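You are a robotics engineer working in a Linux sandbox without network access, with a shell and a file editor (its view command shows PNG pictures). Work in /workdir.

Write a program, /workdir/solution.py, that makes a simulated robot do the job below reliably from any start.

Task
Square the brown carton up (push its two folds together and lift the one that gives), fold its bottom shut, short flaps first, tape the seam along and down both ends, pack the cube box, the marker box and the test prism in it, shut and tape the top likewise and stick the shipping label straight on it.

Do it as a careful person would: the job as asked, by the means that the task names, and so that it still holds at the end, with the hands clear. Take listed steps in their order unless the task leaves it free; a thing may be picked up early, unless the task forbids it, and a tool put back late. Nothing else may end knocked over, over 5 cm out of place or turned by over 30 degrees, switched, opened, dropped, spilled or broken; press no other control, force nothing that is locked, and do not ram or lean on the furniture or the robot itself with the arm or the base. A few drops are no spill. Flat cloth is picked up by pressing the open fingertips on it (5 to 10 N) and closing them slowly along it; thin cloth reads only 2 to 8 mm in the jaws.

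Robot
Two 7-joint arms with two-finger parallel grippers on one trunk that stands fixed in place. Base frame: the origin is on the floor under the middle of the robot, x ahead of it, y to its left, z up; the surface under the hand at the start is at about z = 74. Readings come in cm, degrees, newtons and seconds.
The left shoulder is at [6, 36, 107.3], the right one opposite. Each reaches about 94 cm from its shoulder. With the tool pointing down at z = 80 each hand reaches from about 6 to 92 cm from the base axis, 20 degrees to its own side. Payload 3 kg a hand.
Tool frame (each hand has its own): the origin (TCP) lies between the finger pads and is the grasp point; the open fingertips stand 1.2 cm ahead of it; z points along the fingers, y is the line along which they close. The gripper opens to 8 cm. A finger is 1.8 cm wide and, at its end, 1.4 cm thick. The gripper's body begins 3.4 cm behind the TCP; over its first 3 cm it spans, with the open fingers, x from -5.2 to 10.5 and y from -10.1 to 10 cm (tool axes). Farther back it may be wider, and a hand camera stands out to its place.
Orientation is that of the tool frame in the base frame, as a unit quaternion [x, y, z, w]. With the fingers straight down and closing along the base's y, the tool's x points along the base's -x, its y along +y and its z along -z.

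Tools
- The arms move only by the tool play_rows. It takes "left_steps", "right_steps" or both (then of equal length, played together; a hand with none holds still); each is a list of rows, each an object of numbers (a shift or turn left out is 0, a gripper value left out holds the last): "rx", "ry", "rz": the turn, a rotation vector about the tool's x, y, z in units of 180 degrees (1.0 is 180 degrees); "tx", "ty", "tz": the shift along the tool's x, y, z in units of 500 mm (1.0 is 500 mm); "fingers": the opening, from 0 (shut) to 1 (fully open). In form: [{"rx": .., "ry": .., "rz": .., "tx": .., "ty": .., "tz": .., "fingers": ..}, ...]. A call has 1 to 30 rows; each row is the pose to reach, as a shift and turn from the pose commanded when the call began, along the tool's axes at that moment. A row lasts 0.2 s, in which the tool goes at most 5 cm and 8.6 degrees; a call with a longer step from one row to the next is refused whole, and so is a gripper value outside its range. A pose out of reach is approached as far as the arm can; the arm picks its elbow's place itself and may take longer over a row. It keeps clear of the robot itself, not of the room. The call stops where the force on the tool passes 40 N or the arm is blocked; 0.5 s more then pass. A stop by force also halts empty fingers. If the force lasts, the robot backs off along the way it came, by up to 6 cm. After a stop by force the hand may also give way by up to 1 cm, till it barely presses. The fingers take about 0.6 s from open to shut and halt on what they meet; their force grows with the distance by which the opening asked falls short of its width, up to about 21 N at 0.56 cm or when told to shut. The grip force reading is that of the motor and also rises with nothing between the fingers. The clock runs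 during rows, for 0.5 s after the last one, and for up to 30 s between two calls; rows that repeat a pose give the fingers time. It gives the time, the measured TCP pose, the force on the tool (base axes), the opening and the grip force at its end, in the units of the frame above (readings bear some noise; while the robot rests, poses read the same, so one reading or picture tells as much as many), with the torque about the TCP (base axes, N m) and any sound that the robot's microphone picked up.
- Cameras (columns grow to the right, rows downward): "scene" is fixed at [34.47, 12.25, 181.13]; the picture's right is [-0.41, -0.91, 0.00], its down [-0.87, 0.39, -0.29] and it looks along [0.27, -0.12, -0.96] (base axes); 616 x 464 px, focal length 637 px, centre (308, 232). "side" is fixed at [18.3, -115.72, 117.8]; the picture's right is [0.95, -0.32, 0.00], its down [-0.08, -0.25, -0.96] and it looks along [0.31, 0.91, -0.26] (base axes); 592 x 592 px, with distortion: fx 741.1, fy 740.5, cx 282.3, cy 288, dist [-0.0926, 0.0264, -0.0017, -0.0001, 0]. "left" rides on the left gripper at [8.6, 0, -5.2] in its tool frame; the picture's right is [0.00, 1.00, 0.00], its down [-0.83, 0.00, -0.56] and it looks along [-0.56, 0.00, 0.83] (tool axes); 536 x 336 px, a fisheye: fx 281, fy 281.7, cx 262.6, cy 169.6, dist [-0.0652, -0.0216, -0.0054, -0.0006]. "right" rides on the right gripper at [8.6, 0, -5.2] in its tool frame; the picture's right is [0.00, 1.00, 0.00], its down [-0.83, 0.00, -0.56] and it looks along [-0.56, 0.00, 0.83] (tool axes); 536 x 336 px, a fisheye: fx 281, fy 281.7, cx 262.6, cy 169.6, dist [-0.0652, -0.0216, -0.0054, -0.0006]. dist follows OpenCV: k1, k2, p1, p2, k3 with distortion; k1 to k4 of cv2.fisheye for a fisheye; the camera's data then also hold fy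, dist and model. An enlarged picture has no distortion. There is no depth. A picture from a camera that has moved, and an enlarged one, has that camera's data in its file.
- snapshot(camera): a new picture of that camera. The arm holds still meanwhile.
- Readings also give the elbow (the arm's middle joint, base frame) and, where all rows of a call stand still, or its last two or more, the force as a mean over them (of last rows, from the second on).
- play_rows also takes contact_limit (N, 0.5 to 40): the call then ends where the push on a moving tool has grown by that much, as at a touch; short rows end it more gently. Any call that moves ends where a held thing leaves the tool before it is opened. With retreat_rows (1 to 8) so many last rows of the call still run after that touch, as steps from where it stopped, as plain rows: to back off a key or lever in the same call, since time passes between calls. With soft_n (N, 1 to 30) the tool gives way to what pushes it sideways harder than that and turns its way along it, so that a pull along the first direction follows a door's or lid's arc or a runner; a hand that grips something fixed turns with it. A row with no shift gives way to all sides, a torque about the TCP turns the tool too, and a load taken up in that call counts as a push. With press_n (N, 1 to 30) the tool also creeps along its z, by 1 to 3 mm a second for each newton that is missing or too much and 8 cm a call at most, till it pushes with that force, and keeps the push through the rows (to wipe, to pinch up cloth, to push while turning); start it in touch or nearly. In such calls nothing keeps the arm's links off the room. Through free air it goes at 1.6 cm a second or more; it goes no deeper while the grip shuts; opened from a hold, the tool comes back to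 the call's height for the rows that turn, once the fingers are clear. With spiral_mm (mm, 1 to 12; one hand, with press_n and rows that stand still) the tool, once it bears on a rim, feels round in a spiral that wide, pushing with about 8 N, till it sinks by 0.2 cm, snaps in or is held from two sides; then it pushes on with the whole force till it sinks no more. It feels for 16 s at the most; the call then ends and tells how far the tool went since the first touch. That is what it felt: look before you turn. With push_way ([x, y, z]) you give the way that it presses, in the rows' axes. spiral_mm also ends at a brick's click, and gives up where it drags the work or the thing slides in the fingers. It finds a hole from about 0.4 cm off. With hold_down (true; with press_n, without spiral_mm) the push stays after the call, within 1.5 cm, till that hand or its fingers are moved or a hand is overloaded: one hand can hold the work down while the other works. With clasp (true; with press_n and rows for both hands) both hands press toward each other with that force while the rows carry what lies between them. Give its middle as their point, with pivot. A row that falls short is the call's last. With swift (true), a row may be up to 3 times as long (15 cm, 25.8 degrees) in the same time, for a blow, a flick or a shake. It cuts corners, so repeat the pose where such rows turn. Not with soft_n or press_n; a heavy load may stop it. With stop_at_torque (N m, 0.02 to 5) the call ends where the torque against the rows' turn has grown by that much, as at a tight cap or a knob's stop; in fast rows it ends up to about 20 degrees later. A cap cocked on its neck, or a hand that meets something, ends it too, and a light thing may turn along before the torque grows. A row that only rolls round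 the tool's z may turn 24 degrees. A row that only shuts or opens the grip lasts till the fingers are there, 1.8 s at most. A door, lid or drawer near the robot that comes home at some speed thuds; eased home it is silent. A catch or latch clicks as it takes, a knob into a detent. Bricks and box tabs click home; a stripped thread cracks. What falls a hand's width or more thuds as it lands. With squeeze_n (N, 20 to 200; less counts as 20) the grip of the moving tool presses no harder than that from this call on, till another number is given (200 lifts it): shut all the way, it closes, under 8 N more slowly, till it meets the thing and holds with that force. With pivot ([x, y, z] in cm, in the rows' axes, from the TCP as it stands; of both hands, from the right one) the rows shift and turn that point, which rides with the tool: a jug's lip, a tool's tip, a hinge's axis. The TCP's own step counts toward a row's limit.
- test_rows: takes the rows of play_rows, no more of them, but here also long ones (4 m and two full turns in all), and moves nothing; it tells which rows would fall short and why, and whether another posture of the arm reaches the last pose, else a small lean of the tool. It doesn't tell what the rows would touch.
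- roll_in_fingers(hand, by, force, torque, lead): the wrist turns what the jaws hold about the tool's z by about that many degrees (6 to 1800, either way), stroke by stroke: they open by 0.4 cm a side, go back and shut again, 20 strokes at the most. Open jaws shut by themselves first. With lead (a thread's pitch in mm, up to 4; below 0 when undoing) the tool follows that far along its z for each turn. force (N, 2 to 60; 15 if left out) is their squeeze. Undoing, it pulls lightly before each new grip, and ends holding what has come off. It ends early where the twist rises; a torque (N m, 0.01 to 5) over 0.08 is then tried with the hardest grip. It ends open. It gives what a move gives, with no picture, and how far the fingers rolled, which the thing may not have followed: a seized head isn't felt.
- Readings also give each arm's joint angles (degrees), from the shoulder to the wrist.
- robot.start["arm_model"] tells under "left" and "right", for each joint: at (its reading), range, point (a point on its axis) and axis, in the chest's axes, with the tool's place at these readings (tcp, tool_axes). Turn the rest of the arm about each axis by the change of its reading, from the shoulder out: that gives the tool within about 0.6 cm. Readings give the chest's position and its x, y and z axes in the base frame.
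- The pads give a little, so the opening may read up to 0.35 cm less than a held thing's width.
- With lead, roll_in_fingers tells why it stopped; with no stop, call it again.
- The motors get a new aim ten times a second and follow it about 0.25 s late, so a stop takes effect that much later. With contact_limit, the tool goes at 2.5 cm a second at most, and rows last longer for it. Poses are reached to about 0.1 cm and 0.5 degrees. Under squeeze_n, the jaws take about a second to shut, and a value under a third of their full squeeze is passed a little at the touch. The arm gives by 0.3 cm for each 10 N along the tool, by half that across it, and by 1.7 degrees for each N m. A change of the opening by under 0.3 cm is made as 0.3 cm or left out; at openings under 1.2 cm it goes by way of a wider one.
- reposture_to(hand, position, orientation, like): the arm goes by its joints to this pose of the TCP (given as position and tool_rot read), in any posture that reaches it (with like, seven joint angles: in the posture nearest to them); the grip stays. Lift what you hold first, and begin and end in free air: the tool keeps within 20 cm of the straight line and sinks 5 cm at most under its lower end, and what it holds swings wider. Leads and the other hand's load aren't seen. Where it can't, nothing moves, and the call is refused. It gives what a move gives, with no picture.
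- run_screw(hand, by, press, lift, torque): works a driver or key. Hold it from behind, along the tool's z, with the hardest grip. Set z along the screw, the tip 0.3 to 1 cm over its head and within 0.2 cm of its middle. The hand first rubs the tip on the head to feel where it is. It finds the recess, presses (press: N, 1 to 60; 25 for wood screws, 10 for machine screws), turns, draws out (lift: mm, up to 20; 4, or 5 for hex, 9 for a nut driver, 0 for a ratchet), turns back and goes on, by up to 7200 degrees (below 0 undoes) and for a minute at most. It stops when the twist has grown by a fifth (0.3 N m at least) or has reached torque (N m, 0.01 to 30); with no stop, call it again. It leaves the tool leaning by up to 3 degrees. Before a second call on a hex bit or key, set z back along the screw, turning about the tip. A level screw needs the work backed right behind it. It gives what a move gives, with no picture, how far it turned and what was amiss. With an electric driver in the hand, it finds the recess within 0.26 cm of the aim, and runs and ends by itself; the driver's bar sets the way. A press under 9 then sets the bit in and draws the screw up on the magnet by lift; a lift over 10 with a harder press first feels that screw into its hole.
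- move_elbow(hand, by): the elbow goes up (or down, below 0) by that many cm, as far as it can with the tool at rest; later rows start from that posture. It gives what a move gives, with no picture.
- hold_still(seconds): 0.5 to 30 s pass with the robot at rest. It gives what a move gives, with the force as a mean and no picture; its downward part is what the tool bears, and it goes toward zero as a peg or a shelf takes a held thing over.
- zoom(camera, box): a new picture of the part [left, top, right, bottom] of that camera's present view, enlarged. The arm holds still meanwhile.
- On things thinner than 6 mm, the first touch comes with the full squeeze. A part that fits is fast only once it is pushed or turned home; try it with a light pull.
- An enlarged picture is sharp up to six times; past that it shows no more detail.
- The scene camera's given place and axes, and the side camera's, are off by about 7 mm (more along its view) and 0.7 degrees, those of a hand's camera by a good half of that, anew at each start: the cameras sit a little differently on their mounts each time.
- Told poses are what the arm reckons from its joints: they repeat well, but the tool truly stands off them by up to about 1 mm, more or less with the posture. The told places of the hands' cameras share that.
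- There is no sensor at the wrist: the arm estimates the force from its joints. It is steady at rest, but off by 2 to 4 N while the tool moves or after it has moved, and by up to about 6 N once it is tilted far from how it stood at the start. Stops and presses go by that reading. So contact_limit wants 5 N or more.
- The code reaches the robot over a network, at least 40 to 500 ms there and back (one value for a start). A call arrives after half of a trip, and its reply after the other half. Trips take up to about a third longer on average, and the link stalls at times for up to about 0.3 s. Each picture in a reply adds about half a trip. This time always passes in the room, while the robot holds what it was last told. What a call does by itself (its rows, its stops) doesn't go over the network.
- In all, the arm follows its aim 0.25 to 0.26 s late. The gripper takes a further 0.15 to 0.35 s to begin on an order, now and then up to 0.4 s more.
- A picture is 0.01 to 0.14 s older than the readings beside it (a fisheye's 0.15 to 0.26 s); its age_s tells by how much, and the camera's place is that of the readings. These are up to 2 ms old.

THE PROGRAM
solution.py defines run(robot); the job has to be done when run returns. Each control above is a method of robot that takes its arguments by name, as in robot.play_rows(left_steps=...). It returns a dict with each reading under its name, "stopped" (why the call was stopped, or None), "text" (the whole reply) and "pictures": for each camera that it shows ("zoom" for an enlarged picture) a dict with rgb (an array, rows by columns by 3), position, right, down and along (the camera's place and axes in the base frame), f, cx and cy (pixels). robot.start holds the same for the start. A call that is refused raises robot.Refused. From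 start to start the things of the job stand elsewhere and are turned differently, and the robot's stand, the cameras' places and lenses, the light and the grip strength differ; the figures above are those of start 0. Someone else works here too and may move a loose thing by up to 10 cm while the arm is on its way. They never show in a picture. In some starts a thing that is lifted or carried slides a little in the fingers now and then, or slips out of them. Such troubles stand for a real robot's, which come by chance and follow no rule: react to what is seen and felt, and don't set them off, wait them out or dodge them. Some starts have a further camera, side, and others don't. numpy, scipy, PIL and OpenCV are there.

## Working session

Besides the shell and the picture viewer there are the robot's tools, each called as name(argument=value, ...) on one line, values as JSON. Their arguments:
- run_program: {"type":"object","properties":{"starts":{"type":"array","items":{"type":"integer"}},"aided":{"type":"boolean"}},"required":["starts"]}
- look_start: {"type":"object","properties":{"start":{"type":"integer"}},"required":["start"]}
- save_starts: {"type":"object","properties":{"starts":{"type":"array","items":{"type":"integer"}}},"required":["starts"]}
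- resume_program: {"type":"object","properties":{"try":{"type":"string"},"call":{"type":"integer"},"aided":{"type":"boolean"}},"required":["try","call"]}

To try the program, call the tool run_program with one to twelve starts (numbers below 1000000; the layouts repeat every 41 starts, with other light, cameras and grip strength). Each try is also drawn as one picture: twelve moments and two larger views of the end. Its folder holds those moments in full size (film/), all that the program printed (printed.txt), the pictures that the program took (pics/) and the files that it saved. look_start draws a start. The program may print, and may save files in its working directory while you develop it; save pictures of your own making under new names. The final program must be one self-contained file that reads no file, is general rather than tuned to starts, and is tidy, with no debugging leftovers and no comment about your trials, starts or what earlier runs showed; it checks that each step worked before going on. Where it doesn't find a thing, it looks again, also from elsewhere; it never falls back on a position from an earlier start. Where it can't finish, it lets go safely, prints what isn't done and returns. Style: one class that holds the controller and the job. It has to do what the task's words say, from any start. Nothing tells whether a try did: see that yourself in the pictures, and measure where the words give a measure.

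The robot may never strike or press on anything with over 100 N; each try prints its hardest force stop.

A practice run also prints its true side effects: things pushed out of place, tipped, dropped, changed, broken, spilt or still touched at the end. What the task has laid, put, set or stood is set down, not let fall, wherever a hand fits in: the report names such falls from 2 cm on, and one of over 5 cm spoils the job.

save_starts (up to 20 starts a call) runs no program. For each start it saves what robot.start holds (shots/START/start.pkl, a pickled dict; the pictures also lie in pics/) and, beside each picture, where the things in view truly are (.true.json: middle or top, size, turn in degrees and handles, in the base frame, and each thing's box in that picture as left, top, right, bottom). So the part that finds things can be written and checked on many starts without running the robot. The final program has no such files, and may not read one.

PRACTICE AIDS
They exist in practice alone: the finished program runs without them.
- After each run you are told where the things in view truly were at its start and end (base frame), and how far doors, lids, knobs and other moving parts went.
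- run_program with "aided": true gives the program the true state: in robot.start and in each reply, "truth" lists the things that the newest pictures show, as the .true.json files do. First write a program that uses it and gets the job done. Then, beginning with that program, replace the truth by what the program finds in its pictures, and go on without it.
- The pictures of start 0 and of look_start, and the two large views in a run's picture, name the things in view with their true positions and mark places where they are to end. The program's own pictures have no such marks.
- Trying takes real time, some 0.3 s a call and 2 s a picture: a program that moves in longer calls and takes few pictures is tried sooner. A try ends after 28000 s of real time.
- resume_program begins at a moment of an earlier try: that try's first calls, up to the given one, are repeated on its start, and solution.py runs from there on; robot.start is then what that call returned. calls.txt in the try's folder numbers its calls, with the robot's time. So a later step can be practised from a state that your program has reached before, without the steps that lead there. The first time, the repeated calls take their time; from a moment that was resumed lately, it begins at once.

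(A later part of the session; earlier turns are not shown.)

View /workdir/v/a.png

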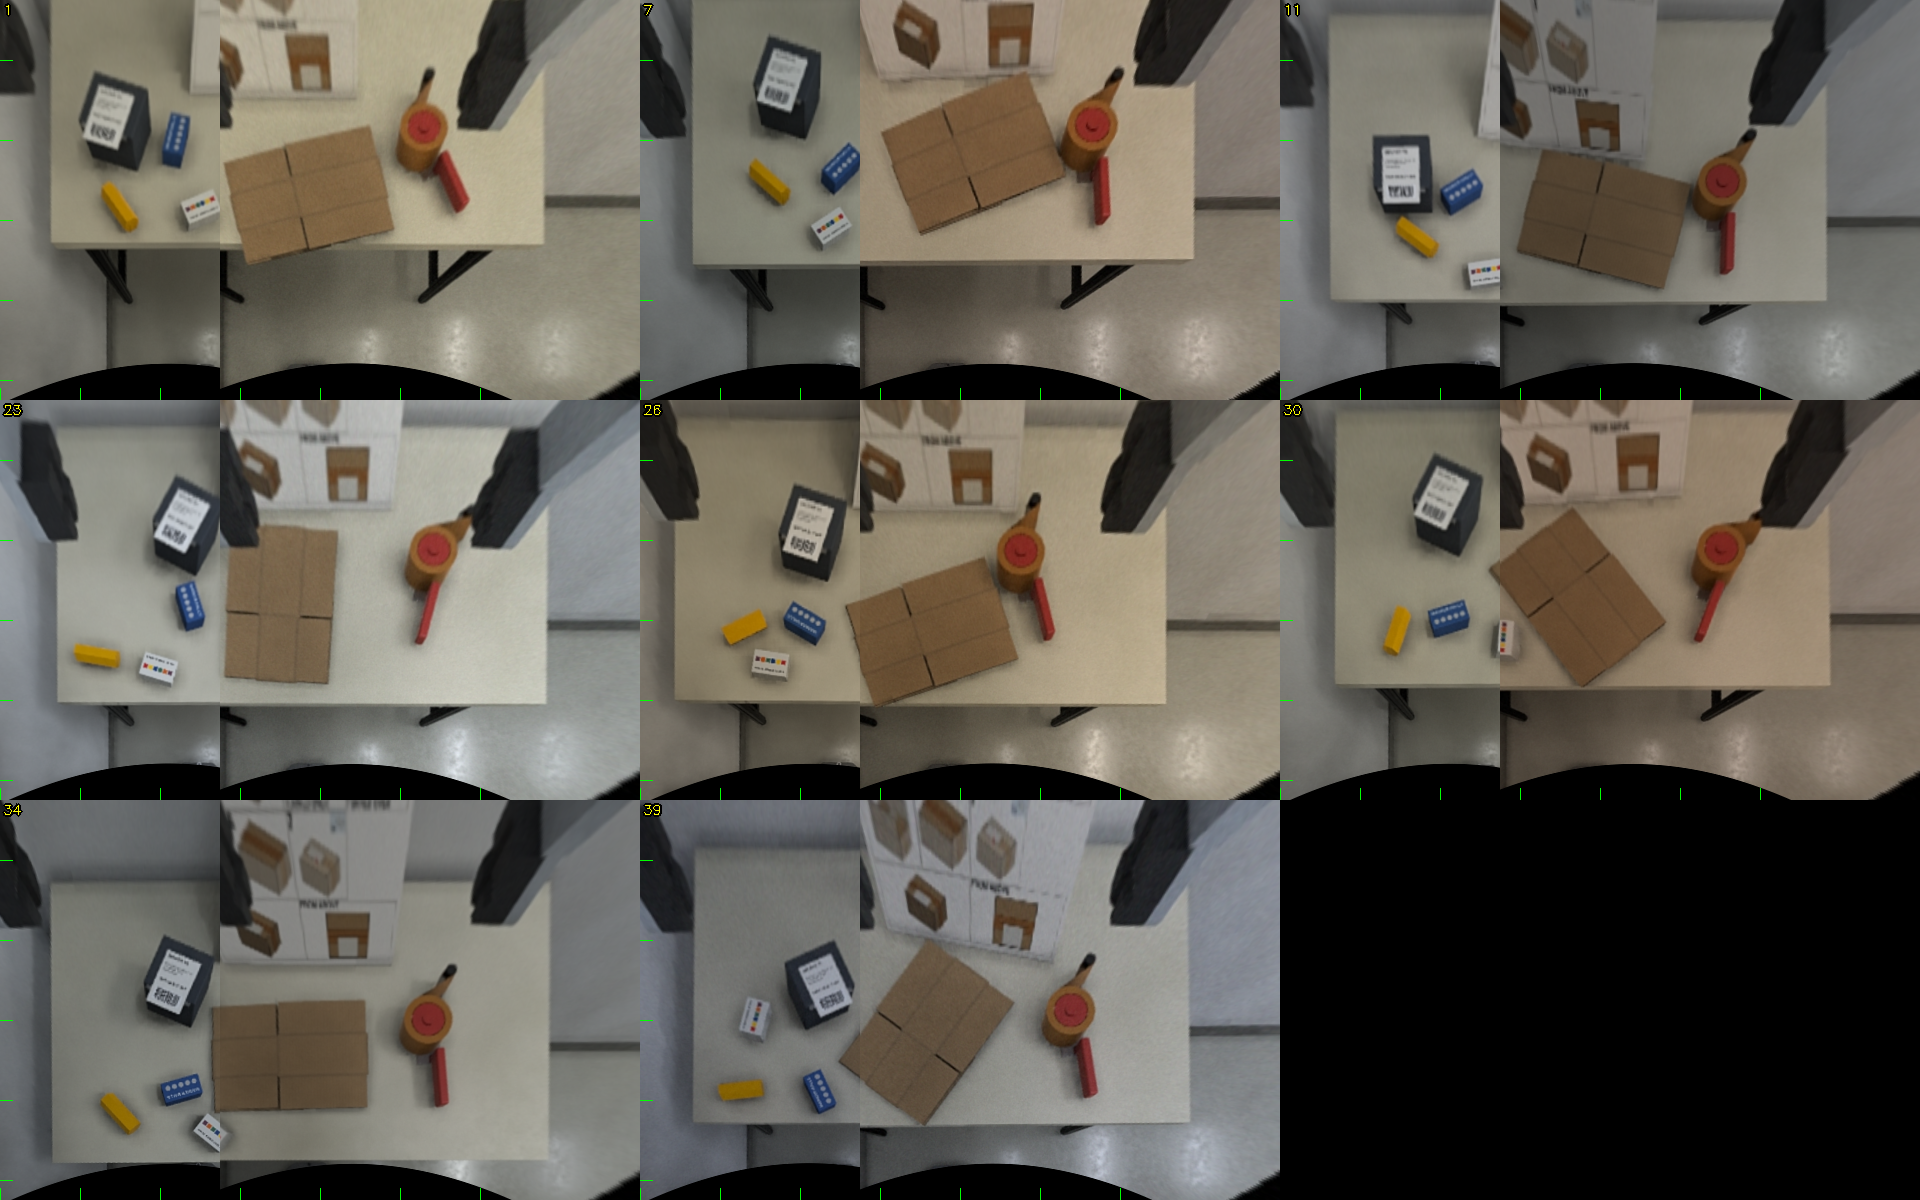

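```bash
cd /workdir
cat e7.py; echo; ls runs/021_start0; cut -c1-250 runs/021_start0/printed.txt; cut -c1-230 runs/020_start0/printed.txt; cut -c1-230 runs/019_start0/printed.txt | tail -22; cut -c1-200 runs/022_start0/printed.txt
```

```text
def run(robot):
    b=Bot(robot)
    for x,z in((56,105),(60,88)):
        b.go(left=([x,36,z],DOWN),right=([x,-36,z+3],DOWN),hold=2); b.q()
        for a in(-50,-65,-80,-95,-110,-80,-40,0):
            r=b.go(left=([x,36,z],rot(Z,a)@DOWN),right=([x,-36,z+3],rot(Z,a)@DOWN),hold=2); print(a,b.force('left'),b.force('right'),end=''); b.q()
            if r['stopped']: break

calls.txt
film
film.png
pics
printed.txt
solution.py
     C [57.3, -0.8, 74.2] -81.0 0 walls [135.0, 45.0, 135.0] bot LRFB [0.0, -0.0, 0.2, 0.1] top [0.0, -0.0, 0.1, 0.1]
    released C [57.3, 0.1, 74.2] -81.0 0 walls [80.5, 99.5, 80.5] bot LRFB [0.0, -0.0, 0.2, 0.1] top [0.0, -0.0, 0.1, 0.1]
    20s C [57.3, 0.1, 74.2] -81.0 0 walls [80.5, 99.5, 80.5] bot LRFB [0.0, -0.0, 0.2, 0.1] top [0.0, -0.0, 0.1, 0.1]
[8] seat t=93.4 | l [53.34 26.03 95.12] F[-1.1  0.3  0.6] g5.0 | r [ 59.22 -12.15  90.97] F[1.  0.4 0.8] g4.05
     C [57.3, 0.1, 74.2] -81.0 0 walls [80.8, 99.2, 80.8] bot LRFB [0.0, -0.0, 0.2, 0.1] top [0.0, -0.0, 0.1, 0.1]
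[10] over t=100.2 | l [53.34 26.03 95.12] F[-1.3 -0.1  0.8] g5.0 | r [57.31  0.02 86.74] F[0.2 1.2 1.7] g4.01
     C [57.2, 0.2, 74.2] -81.0 0 walls [133.2, 46.8, 133.2] bot LRFB [0.0, -0.0, 0.2, 0.1] top [0.0, -0.0, 0.1, 0.1]
[11] held t=130.9 | l [53.34 26.03 95.12] F[-1.1 -0.2  0.8] g5.0 | r [57.32  0.02 86.73] F[0.6 1.2 1.7] g4.01
    released C [57.1, 0.8, 74.2] -81.0 0 walls [89.8, 90.2, 89.8] bot LRFB [-0.0, -0.0, 0.2, 0.1] top [-0.0, -0.0, 0.1, 0.1]
[2] seat t=39.5 | l [55.51 11.73 76.57] F[-3.8  8.9 18.4] g5.0 | r [ 59.45 -13.23  91.96] F[ -1.8 -11.9  19.1] g4.14
     C [57.4, -1.0, 74.9] -81.0 4 walls [83.5, 96.5, 83.5] bot LRFB [0.0, -0.0, 0.3, 0.0] top [0.0, -0.0, 0.1, 0.0]
[3] left away t=43.2 | l [53.32 26.04 95.15] F[-1.3 -1.2  0.8] g5.0 | r [ 59.45 -12.93  91.99] F[-2.8 -4.6 21.9] g3.97
     C [57.4, -0.9, 74.2] -81.0 0 walls [80.6, 99.4, 80.6] bot LRFB [0.0, -0.0, 0.2, 0.1] top [0.0, -0.0, 0.1, 0.1]
[5] th92 t=46.6 | l [53.32 26.03 95.13] F[-1.5 -1.   0.9] g5.0 | r [ 58.97 -10.14  92.24] F[-1.7 -2.5 24.8] g3.88
     C [57.4, -0.9, 74.2] -81.0 0 walls [91.0, 89.0, 91.0] bot LRFB [0.0, -0.0, 0.2, 0.1] top [0.0, -0.0, 0.1, 0.1]
[7] th105 t=50.1 | l [53.35 26.03 95.12] F[-1.3 -0.6  0.9] g5.0 | r [58.28 -6.82 90.8 ] F[-2.1  1.4  6.8] g4.1
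     C [57.2, 0.5, 74.2] -81.0 0 walls [100.3, 79.7, 100.3] bot LRFB [0.0, -0.0, 0.2, 0.1] top [0.0, -0.0, 0.1, 0.1]
[9] th120 t=53.6 | l [53.34 26.03 95.12] F[-1.3 -0.8  0.8] g5.0 | r [57.77 -3.16 89.49] F[-0.8  4.1 13.4] g4.28
     C [57.2, 0.5, 74.2] -81.0 0 walls [115.2, 64.8, 115.2] bot LRFB [0.0, -0.0, 0.2, 0.1] top [0.0, -0.0, 0.1, 0.1]
[11] th135 t=57.1 | l [53.36 26.02 95.11] F[-1.5 -0.2  0.3] g5.0 | r [57.28 -0.78 86.4 ] F[ 0.7 -0.3  3.1] g4.07
     C [57.3, -0.8, 74.2] -81.0 0 walls [135.0, 45.0, 135.0] bot LRFB [0.0, -0.0, 0.2, 0.1] top [0.0, -0.0, 0.1, 0.1]
   ! 13 stopped in row 9 (right hand): the force on the tool passed its limit at 44 N (the readings are from after the stop); the commanded pose is now the measured one []
[13] th148 t=59.9 | l [53.36 26.04 95.11] F[-1.2 -0.5  0.1] g5.0 | r [57.63 -0.04 86.37] F[0.4 0.3 3.4] g4.05
     C [57.6, -0.1, 74.2] -81.0 0 walls [135.0, 45.0, 135.0] bot LRFB [0.0, -0.0, 0.2, 0.1] top [0.0, -0.0, 0.1, 0.1]
   ! 15 stopped in row 4 (right hand): the force on the tool passed its limit at 48 N (the readings are from after the stop); the commanded pose is now the measured one []
    released C [57.6, 0.0, 74.2] -81.0 0 walls [135.0, 45.0, 135.0] bot LRFB [0.0, -0.0, 0.2, 0.1] top [0.2, -0.0, 0.1, 0.1]
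   q [0.5, -6.7, -0.5, 129.7, -0.1, 56.9, 0.0] [5.8, -8.4, -5.7, 126.8, -0.9, 61.6, 0.6]
-50 [-1.1  0.2  0.7] [0.4 0.  0.3]   q [3.1, -6.7, -3.0, 129.7, -0.4, 57.1, -49.8] [2.4, -8.5, -2.3, 127.0, -0.5, 61.5, 50.4]
-65 [0.4 0.6 1.3] [-0.1  0.9  0.7]   q [3.8, -6.7, -3.7, 129.6, -0.5, 57.1, -64.5] [1.4, -8.5, -1.4, 127.0, -0.4, 61.5, 65.2]
-80 [ 0.5  0.4 -0.1] [ 0.2 -0.4  0.6]   q [4.6, -6.7, -4.5, 129.6, -0.6, 57.1, -79.5] [0.4, -8.5, -0.4, 126.9, -0.2, 61.6, 80.0]
-95 [-0.3  0.3  0.7] [1.4 0.2 0.4]   q [5.4, -6.7, -5.3, 129.6, -0.8, 57.1, -94.4] [-0.6, -8.4, 0.6, 126.9, -0.1, 61.7, 94.8]
-110 [0.  0.7 1. ] [-0.7  0.  -0.1]   q [6.2, -6.7, -6.0, 129.6, -0.9, 57.1, -109.1] [-1.6, -8.4, 1.6, 126.9, 0.1, 61.7, 109.7]
-80 [-0.5  0.5  0.3] [-0.5 -0.6  0. ]   q [4.6, -6.7, -4.5, 129.6, -0.6, 57.1, -79.7] [0.1, -8.5, -0.1, 127.0, -0.2, 61.6, 80.0]
-40 [1.1 0.9 1. ] [0.4 0.4 0.9]   q [2.5, -6.7, -2.4, 129.7, -0.3, 57.0, -39.6] [2.5, -8.5, -2.5, 127.0, -0.4, 61.5, 40.2]
0 [0.5 1.3 0.3] [-0.7 -0.3  0.3]   q [0.4, -6.8, -0.3, 129.8, 0.0, 56.8, 0.2] [4.9, -8.4, -4.8, 126.9, -0.7, 61.6, 0.3]
   q [0.4, 15.6, -0.3, 129.6, 0.2, 34.7, 0.0] [4.5, 12.2, -4.5, 129.1, 1.7, 38.9, -1.5]
-50 [-0.8 -0.3  0.4] [ 0.2 -0.4  0.7]   q [-6.7, 15.7, 6.6, 129.5, -3.3, 34.9, -47.5] [9.8, 12.3, -9.8, 129.2, 3.5, 38.7, 47.6]
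-65 [-0.5  0.6  0.4] [-0.9  0.7  0.4]   q [-8.9, 15.8, 8.8, 129.5, -4.3, 34.9, -62.1] [11.5, 12.3, -11.4, 129.2, 4.0, 38.7, 62.1]
-80 [1.  0.4 0.9] [-0.7 -0.2  0.8]   q [-11.0, 15.9, 10.8, 129.5, -5.5, 34.9, -75.9] [13.1, 12.4, -13.1, 129.2, 4.5, 38.7, 76.6]
-95 [-0.3  0.1  0.9] [-0.6 -0.2  0.6]   q [-13.2, 16.1, 13.0, 129.5, -6.6, 34.9, -90.2] [14.7, 12.5, -14.8, 129.2, 5.0, 38.8, 91.3]
-110 [ 0.8 -0.6  0.8] [-0.5  0.3  0.6]   q [-15.4, 16.2, 15.1, 129.4, -7.7, 35.0, -104.3] [16.4, 12.6, -16.4, 129.1, 5.6, 38.8, 106.0]
-80 [-0.5  0.6  1.9] [-0.6 -0.1  0. ]   q [-11.1, 15.9, 10.9, 129.5, -5.4, 34.9, -76.2] [12.9, 12.4, -12.9, 129.1, 4.5, 38.7, 76.7]
-40 [0.  1.  1.1] [-0.7  0.5  1.1]   q [-5.4, 15.7, 5.3, 129.5, -2.5, 34.8, -38.3] [8.3, 12.3, -8.3, 129.1, 3.0, 38.8, 37.8]
0 [ 0.4 -0.4 -0.1] [0.3 0.5 0.5]   q [0.4, 15.8, -0.3, 129.3, 0.0, 35.2, 0.2] [3.8, 12.2, -3.8, 129.1, 1.5, 38.9, -1.1]
     C [57.1, 0.8, 74.2] -81.0 0 walls [89.8, 90.2, 89.8] bot LRFB [-0.0, -0.0, 0.2, 0.1] top [-0.0, -0.0, None, 0.1]
right sc 10.5 marg 21 gap 17.5 err 0.00 sp 9 [ 15 -26  36 153 -97  26  41] [-12  -2  38 130   2  51  25]
   goq right 3 gap 16.2 lowest 102.0
   at [15.8, -25.8, 35.3, 153.3, -97.8, 27.0, 41.6] [ 15. -26.  36. 153. -97.  26.  41.] 150.6
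[6] at flap t=153.8 | l [ 50.05  30.05 107.03] F[-0.7  1.1  1. ] g0.0 | r [45.96 -1.02 90.57] F[1.3 4.7 3.3] g4.01
     C [57.1, 0.8, 74.2] -81.0 0 walls [89.8, 90.2, 89.8] bot LRFB [-0.0, -0.0, 0.2, 0.1] top [-0.0, -0.0, 0.1, 0.1]
[8] gripped t=155.7 | l [ 50.04  30.04 107.03] F[-0.8  1.1  0.9] g0.0 | r [46.03 -0.98 90.82] F[2.  4.  7.8] g1.04
     C [57.1, 0.8, 74.2] -81.0 0 walls [89.8, 90.2, 89.8] bot LRFB [-0.0, -0.0, 0.2, -1.3] top [-0.0, -0.0, 0.1, 0.1]
[10]  t=160.5 | l [ 50.05  30.04 107.03] F[0.  1.5 1.3] g0.0 | r [ 53.13  -0.45 105.47] F[0.3 0.3 1.4] g0.32
     C [51.8, 3.7, 86.0] -122.0 44 walls [79.9, 100.1, 79.9] bot LRFB [-0.0, -0.0, 0.2, -0.7] top [-0.0, -0.0, 0.1, 0.1]
[13]  t=168.1 | l [ 50.05  30.04 107.02] F[-0.3  0.3  1.5] g0.0 | r [ 51.97 -13.22 100.85] F[ 1.1  1.2 -0.3] g0.32
     C [54.7, 2.6, 88.8] 180.0 87 walls [80.0, 100.0, 80.0] bot LRFB [-0.0, -0.0, 0.2, -2.4] top [-0.0, -0.0, 0.1, 0.1]
   q [-27.0, -20.7, 32.5, 137.3, 12.7, 61.4, -2.5] [-6.0, -1.9, 32.2, 130.2, 1.4, 51.3, 25.3]
[15]  t=170.4 | l [ 50.05  30.04 107.03] F[-0.5  0.5  1.5] g0.0 | r [ 51.99 -13.25  99.93] F[0.7 0.7 1.2] g0.32
     C [54.7, 2.6, 87.9] 180.0 87 walls [80.0, 100.0, 80.0] bot LRFB [-0.0, -0.0, 0.2, -2.4] top [-0.0, -0.0, 0.1, 0.1]
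[17]  t=172.6 | l [ 50.05  30.04 107.03] F[-0.6  0.   1.4] g0.0 | r [ 52.01 -13.2   98.92] F[0.4 0.5 1.8] g0.32
     C [54.7, 2.8, 87.2] -180.0 89 walls [80.0, 100.0, 80.0] bot LRFB [-0.0, -0.0, 0.2, -1.4] top [-0.0, -0.0, 0.1, 0.1]
[19]  t=174.5 | l [ 50.05  30.04 107.03] F[-0.4  0.1  1.6] g0.0 | r [ 52.03 -13.22  98.53] F[ 1.5 -0.1  5.2] g0.32
     C [54.7, 2.9, 87.2] -180.0 90 walls [79.9, 100.1, 79.9] bot LRFB [-0.0, -0.0, 0.2, -0.2] top [-0.0, -0.0, 0.1, 0.1]
    standing C [54.8, 2.9, 87.1] -180.0 90 walls [79.5, 100.5, 79.5] bot LRFB [-0.0, -0.0, 0.2, -0.1] top [-0.0, -0.0, 0.1, 0.1]
 {'name': 'brown carton back wall', 'centre': [51.9, -13.2, 87.1], 'moves': 'turns', 'axis': [0.0, 0.0, 1.0], 'pivot': [40.9, -13.0, 87.1], 'now': 100.5, 'shut_open': [90.0, 0.0]} {'name': 'brown cart
```

```bash
cd /workdir; cut -c1-175 runs/023_start0/printed.txt | grep -E "walls|^\[" | head -20; cut -c1-175 runs/024_start0/printed.txt | grep -E "walls" | head -12;  cut -c1-175 runs/028_start0/printed.txt | tail -16; cut -c1-200 runs/019_start0/printed.txt | tail -14
```

```text
[53.35 -5.15 92.2 ]
[3] in t=187.7 | l [53.28  1.26 99.78] F[-0.2  1.2  1.7] g0.0 | r [ 53.38 -11.59  99.91] F[0.  1.4 0.9] g0.0
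[4] 5 t=190.0 | l [53.3   2.5  99.79] F[ 0.1 -3.4  0.4] g0.0 | r [ 53.37 -12.74  99.93] F[0.3 4.4 0.7] g0.0
     C [54.8, 3.0, 87.1] 180.0 90 walls [84.3, 95.7, 84.3] bot LRFB [-0.0, -0.0, -5.5, -4.9] top [-0.0, -0.0, 1.3, 0.1]
[6] 10 t=192.7 | l [53.33  2.99 99.74] F[ 0.2 -4.4  2.4] g0.0 | r [ 53.35 -13.29  99.84] F[-0.1  5.   1.4] g0.0
     C [54.8, 3.0, 87.1] 180.0 90 walls [86.1, 93.9, 86.1] bot LRFB [-0.0, -0.0, -10.0, -9.1] top [-0.0, -0.0, 1.3, 0.1]
[8] 20 t=195.3 | l [53.39  4.02 99.53] F[ 0.5 -6.5  3.2] g0.0 | r [ 53.3  -14.29  99.66] F[-0.1  6.6  3. ] g0.0
     C [54.8, 3.0, 87.1] 180.0 90 walls [86.1, 93.9, 86.1] bot LRFB [-0.0, -0.0, -19.5, -18.0] top [-0.0, -0.0, 1.3, 0.1]
[10] 30 t=198.0 | l [53.38  5.05 99.12] F[-0.8 -5.6  5.1] g0.0 | r [ 53.34 -15.43  99.18] F[-0.3  5.1  4.2] g0.0
     C [54.8, 3.0, 87.1] 180.0 90 walls [86.1, 93.9, 86.1] bot LRFB [-0.0, -0.0, -29.4, -29.1] top [-0.0, -0.0, 1.3, 0.1]
[12] 45 t=200.6 | l [53.39  6.5  98.13] F[ 1.  -4.   3.8] g0.0 | r [ 53.4 -16.7  98.2] F[-0.7  4.9  5. ] g0.0
     C [54.8, 3.0, 87.1] 180.0 90 walls [86.1, 93.9, 86.1] bot LRFB [-0.0, -0.0, -45.0, -43.5] top [-0.0, -0.0, 1.2, 0.1]
[14] 60 t=203.3 | l [53.37  7.56 96.78] F[ 0.7 -1.7  5.4] g0.0 | r [ 53.4  -17.86  96.88] F[-0.3  2.9  6.8] g0.0
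     C [54.7, 3.0, 87.1] 180.0 90 walls [86.4, 93.6, 86.4] bot LRFB [-0.0, -0.0, -60.5, -58.9] top [-0.0, -0.0, 1.1, 0.2]
[16] 90 t=205.9 | l [53.4   8.53 93.61] F[-0.2  1.1  6.7] g0.0 | r [ 53.42 -18.78  93.66] F[-1.  -0.2  6.1] g0.0
     C [54.8, 3.0, 87.1] 180.0 90 walls [86.4, 93.6, 86.4] bot LRFB [-0.0, -0.0, -90.4, -89.7] top [-0.0, -0.0, 1.5, -0.1]
    released C [54.7, 3.0, 87.1] 180.0 90 walls [86.5, 93.5, 86.5] bot LRFB [-0.0, -0.0, -47.6, -47.2] top [-0.0, -0.0, 1.3, 0.1]
     C [54.7, 3.2, 87.1] 180.0 90 walls [86.5, 93.5, 86.5] bot LRFB [-0.0, 10.4, -47.6, -47.2] top [-0.0, -0.0, 2.3, -0.8]
     C [54.7, 3.3, 87.1] 180.0 90 walls [86.6, 93.4, 86.6] bot LRFB [-0.0, 21.9, -47.6, -47.1] top [-0.0, -0.0, 2.8, -1.0]
     C [54.7, 3.4, 87.1] 180.0 90 walls [86.6, 93.4, 86.6] bot LRFB [-0.0, 46.2, -47.6, -47.1] top [-0.0, -0.0, 3.9, -1.0]
     C [54.6, 3.4, 87.1] 179.0 90 walls [87.6, 92.4, 87.6] bot LRFB [-0.0, 89.0, -47.6, -47.1] top [-0.0, -0.0, 2.3, -0.5]
     C [54.6, 3.4, 87.1] 179.0 90 walls [87.6, 92.4, 87.6] bot LRFB [-0.0, 108.2, -47.5, -47.1] top [-0.0, -0.0, 2.3, -0.5]
     C [54.6, 3.4, 87.1] 179.0 90 walls [87.7, 92.3, 87.7] bot LRFB [-0.0, 122.3, -47.5, -47.1] top [-0.0, -0.0, 1.8, 0.0]
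    released C [54.6, 3.4, 87.1] 179.0 90 walls [87.6, 92.4, 87.6] bot LRFB [-0.0, 66.5, -47.5, -47.0] top [-0.0, -0.0, 1.4, 0.1]
     C [54.6, 3.2, 87.1] 179.0 90 walls [87.6, 92.4, 87.6] bot LRFB [20.5, 66.4, -47.5, -47.0] top [-0.0, -0.0, 0.3, 1.2]
     C [54.8, 3.0, 87.1] 178.0 90 walls [87.9, 92.1, 87.9] bot LRFB [120.3, 79.4, -47.5, -47.0] top [-0.0, -0.0, 0.3, 1.2]
    released C [54.9, 3.0, 87.1] 178.0 90 walls [88.2, 91.8, 88.2] bot LRFB [72.3, 66.4, -47.4, -47.0] top [-0.0, -0.0, 0.4, 1.1]
[53.45 -5.05 87.1 ]
[24] 0 t=438.4 | l [53.38  4.22 99.79] F[-1.2  2.1  2.8] g0.0 | r [ 53.47 -14.33  99.76] F[ 1.3 -1.7  1.4] g0.0
     C [53.9, 3.1, 87.1] 179.0 90 walls [87.6, 92.4, 87.6] bot LRFB [86.4, 91.0, -0.5, -0.5] top [-0.0, -0.0, 0.5, 0.8]
[26] 20 t=440.9 | l [53.4   2.37 99.31] F[-1.1  2.3  1. ] g0.0 | r [ 53.44 -12.46  99.18] F[0.2 0.3 2.1] g0.0
     C [53.8, 3.2, 87.1] 179.0 90 walls [88.2, 91.8, 88.2] bot LRFB [86.9, 91.0, 19.1, 19.3] top [-0.0, -0.0, 0.6, 0.8]
[28] 35 t=443.0 | l [53.37  1.04 98.25] F[-0.5  3.8  2.3] g0.0 | r [ 53.45 -11.13  98.2 ] F[ 1.4 -1.3  3.4] g0.0
     C [53.8, 3.1, 87.1] 179.0 90 walls [88.5, 91.5, 88.5] bot LRFB [87.5, 90.9, 34.1, 34.6] top [-0.0, -0.0, 0.8, 0.9]
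[30] 50 t=445.3 | l [53.38 -0.23 96.91] F[1.2 2.1 3.7] g0.0 | r [53.44 -9.87 96.9 ] F[ 2.6 -0.2  3.5] g0.0
     C [53.7, 3.2, 87.1] 179.0 90 walls [88.3, 91.7, 88.3] bot LRFB [88.4, 90.9, 49.6, 49.6] top [-0.0, -0.0, 1.1, 0.6]
[32] 70 t=447.7 | l [53.36 -1.12 95.61] F[-0.8  4.3  6.7] g0.0 | r [53.47 -9.02 95.55] F[ 0.4 -2.1  5.6] g0.0
     C [53.7, 3.1, 87.1] 179.0 90 walls [88.3, 91.7, 88.3] bot LRFB [89.0, 90.9, 68.4, 69.3] top [-0.0, -0.0, 0.9, 0.9]
[34] 90 t=450.2 | l [53.37 -1.47 94.03] F[-0.5  3.   7.6] g0.0 | r [53.47 -8.63 94.06] F[ 2.4 -0.2  7.8] g0.0
     C [53.8, 3.2, 87.1] 179.0 90 walls [88.3, 91.7, 88.3] bot LRFB [89.7, 90.9, 88.4, 88.2] top [-0.0, -0.0, 1.1, 0.6]
[36]  t=461.3 | l [53.38 -1.47 93.99] F[0.  3.1 6.8] g0.0 | r [53.46 -8.62 94.03] F[ 2.5 -0.2  7.3] g0.0
   ! 38 stopped in row 7 (left hand): the arm was blocked (forearm on something outside); the commanded pose is now the measured one ['the left forearm leant on something, up 
    released C [53.7, 3.2, 87.1] 179.0 90 walls [88.3, 91.7, 88.3] bot LRFB [88.5, 90.9, 51.4, 51.5] top [-0.0, -0.0, 1.1, 0.7]
-95 [-0.3  0.3  0.7] [1.4 0.2 0.4]   q [5.4, -6.7, -5.3, 129.6, -0.8, 57.1, -94.4] [-0.6, -8.4, 0.6, 126.9, -0.1, 61.7, 94.8]
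-110 [0.  0.7 1. ] [-0.7  0.  -0.1]   q [6.2, -6.7, -6.0, 129.6, -0.9, 57.1, -109.1] [-1.6, -8.4, 1.6, 126.9, 0.1, 61.7, 109.7]
-80 [-0.5  0.5  0.3] [-0.5 -0.6  0. ]   q [4.6, -6.7, -4.5, 129.6, -0.6, 57.1, -79.7] [0.1, -8.5, -0.1, 127.0, -0.2, 61.6, 80.0]
-40 [1.1 0.9 1. ] [0.4 0.4 0.9]   q [2.5, -6.7, -2.4, 129.7, -0.3, 57.0, -39.6] [2.5, -8.5, -2.5, 127.0, -0.4, 61.5, 40.2]
0 [0.5 1.3 0.3] [-0.7 -0.3  0.3]   q [0.4, -6.8, -0.3, 129.8, 0.0, 56.8, 0.2] [4.9, -8.4, -4.8, 126.9, -0.7, 61.6, 0.3]
   q [0.4, 15.6, -0.3, 129.6, 0.2, 34.7, 0.0] [4.5, 12.2, -4.5, 129.1, 1.7, 38.9, -1.5]
-50 [-0.8 -0.3  0.4] [ 0.2 -0.4  0.7]   q [-6.7, 15.7, 6.6, 129.5, -3.3, 34.9, -47.5] [9.8, 12.3, -9.8, 129.2, 3.5, 38.7, 47.6]
-65 [-0.5  0.6  0.4] [-0.9  0.7  0.4]   q [-8.9, 15.8, 8.8, 129.5, -4.3, 34.9, -62.1] [11.5, 12.3, -11.4, 129.2, 4.0, 38.7, 62.1]
-80 [1.  0.4 0.9] [-0.7 -0.2  0.8]   q [-11.0, 15.9, 10.8, 129.5, -5.5, 34.9, -75.9] [13.1, 12.4, -13.1, 129.2, 4.5, 38.7, 76.6]
-95 [-0.3  0.1  0.9] [-0.6 -0.2  0.6]   q [-13.2, 16.1, 13.0, 129.5, -6.6, 34.9, -90.2] [14.7, 12.5, -14.8, 129.2, 5.0, 38.8, 91.3]
-110 [ 0.8 -0.6  0.8] [-0.5  0.3  0.6]   q [-15.4, 16.2, 15.1, 129.4, -7.7, 35.0, -104.3] [16.4, 12.6, -16.4, 129.1, 5.6, 38.8, 106.0]
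-80 [-0.5  0.6  1.9] [-0.6 -0.1  0. ]   q [-11.1, 15.9, 10.9, 129.5, -5.4, 34.9, -76.2] [12.9, 12.4, -12.9, 129.1, 4.5, 38.7, 76.7]
-40 [0.  1.  1.1] [-0.7  0.5  1.1]   q [-5.4, 15.7, 5.3, 129.5, -2.5, 34.8, -38.3] [8.3, 12.3, -8.3, 129.1, 3.0, 38.8, 37.8]
0 [ 0.4 -0.4 -0.1] [0.3 0.5 0.5]   q [0.4, 15.8, -0.3, 129.3, 0.0, 35.2, 0.2] [3.8, 12.2, -3.8, 129.1, 1.5, 38.9, -1.1]
```

```bash
cd /workdir; cut -c1-200 runs/018_start0/printed.txt | tail -18; tail -14 runs/020_start0/solution.py | cut -c1-260
```

```text
     C [57.4, -1.0, 74.9] -81.0 4 walls [82.0, 98.0, 82.0] bot LRFB [0.0, -0.0, 0.3, 0.0] top [0.0, -0.0, 0.1, 0.0]
[3] press t=42.0 | l [55.52 11.63 76.55] F[-2.6  6.1 16.3] g5.0 | r [ 59.56 -13.57  91.92] F[ -0.4 -11.2  18.4] g4.12
     C [57.5, -1.0, 74.9] -81.0 4 walls [82.3, 97.7, 82.3] bot LRFB [0.0, -0.0, 0.3, 0.0] top [0.0, -0.0, 0.1, 0.0]
   ! 4 None ['the left forearm leant on something, up to 17 N']
   ! off left 1.74 2.4 [-101.6, 19.9, 99.6, 145.7, 8.9, 34.7, -90.2]
[4] left away t=46.0 | l [52.38 31.92 94.9 ] F[ 1.3  0.9 -0.4] g5.0 | r [ 59.53 -13.29  91.97] F[ 0.2 -4.5 18.3] g4.01
     C [57.4, -0.9, 74.2] -80.0 0 walls [79.4, 100.6, 79.4] bot LRFB [0.0, -0.0, 0.3, 0.0] top [0.0, -0.0, 0.1, 0.0]
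   ! 5 None ['the left forearm leant on something, up to 18 N']
[5] th100 t=49.1 | l [52.39 31.97 94.89] F[ 1.1  0.6 -0.5] g5.0 | r [58.18 -7.67 88.17] F[-0.6  1.2  2.1] g4.05
     C [56.1, 5.2, 74.2] -81.0 0 walls [30.3, 149.7, 30.3] bot LRFB [0.0, -0.0, 0.3, 0.0] top [0.0, -0.0, 0.1, 0.0]
   ! 7 None ['the left forearm leant on something, up to 16 N']
[7] th120 t=52.3 | l [52.45 31.99 94.86] F[-0.4  0.5  1. ] g5.0 | r [57.87 -3.51 82.61] F[0.5 1.5 1.3] g4.05
     C [56.1, 5.7, 74.2] -81.0 0 walls [19.8, 160.2, 19.8] bot LRFB [0.0, -0.0, 0.3, 0.0] top [0.0, -0.0, 0.1, 0.0]
[9] th135 t=56.7 | l [52.44 31.99 94.87] F[-0.4  0.5  0.9] g5.0 | r [57.36 -0.81 86.39] F[0.2 0.5 1. ] g4.05
     C [56.1, 5.7, 74.2] -81.0 0 walls [19.8, 160.2, 19.8] bot LRFB [0.0, -0.0, 0.3, 0.0] top [0.0, -0.0, 0.1, 0.0]
[11] th148 t=60.0 | l [52.44 31.99 94.86] F[-0.5  0.3  0.8] g5.0 | r [57.12  0.62 83.51] F[1.4 0.8 1. ] g4.05
     C [56.1, 5.7, 74.2] -81.0 0 walls [19.8, 160.2, 19.8] bot LRFB [0.0, -0.0, 0.3, 0.0] top [0.0, -0.0, 0.1, 0.0]
    released C [56.1, 5.7, 74.2] -81.0 0 walls [19.8, 160.2, 19.8] bot LRFB [0.0, -0.0, 0.3, 0.0] top [0.0, -0.0, 0.1, 0.0]
    top=.7+16*sd(th); d=w*sd(tau) if depth is None else depth
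    if th>90-tau: a=11+(top-d-.35)*cd(th)/sd(th)+.35/sd(th)
    else: a=11+16*cd(th)+.35*sd(th)-(d-.35-.35*cd(th))*sd(tau)/cd(tau)
    R=frame(-Z*cd(tau)-u*sd(tau),y=-u); return C+u*a+Z*(top-d)+R@A([0,w/2,-1.2]),R
def stop(C,u,t,a=-11.,h=.25):
    R=frame(-Z*cd(t)+u*sd(t),x=-u); return C+u*a+Z*(h+1.8*sd(t))+R@A([.9,0,-1.2]),R
def run(robot):
    b=Bot(robot); b.snap('side'); C,u,v=carton(b)
    RR=cradle(C,u,80)[1]; b.cmd['right']=(b.cmd['right'][0]-Z*.1-u*.15,RR)
    b.go(right=(cradle(C,u,82)[0]+Z*.2,RR),step=.3,hold=2); b.st('seat'); b.angles()
    pl,RL=b.cmd['left']; b.go(left=[(pl-u*1+Z*2,RL),(pl-u*8+Z*16,stop(C,u,0)[1]),(pl-u*14+Z*20,None)],step=2); b.st('left away'); b.snap('side'); b.angles()
    for a,e in((82,92),(92,105),(105,120),(120,135),(135,148)):
        b.go(right=[(cradle(C,u,t)[0]+Z*.2,RR) for t in np.linspace(a,e,10)],step=1,hold=2); b.st(f'th{e}'); b.snap('side'); b.angles()
    b.go(right=[(cradle(C,u,t)[0]+Z*.5,RR) for t in np.arange(148,88,-4)]+[(cradle(C,u,90)[0]+Z*5+u*3,RR)],step=1); b.wait(1); b.snap('side'); b.angles('released')
```

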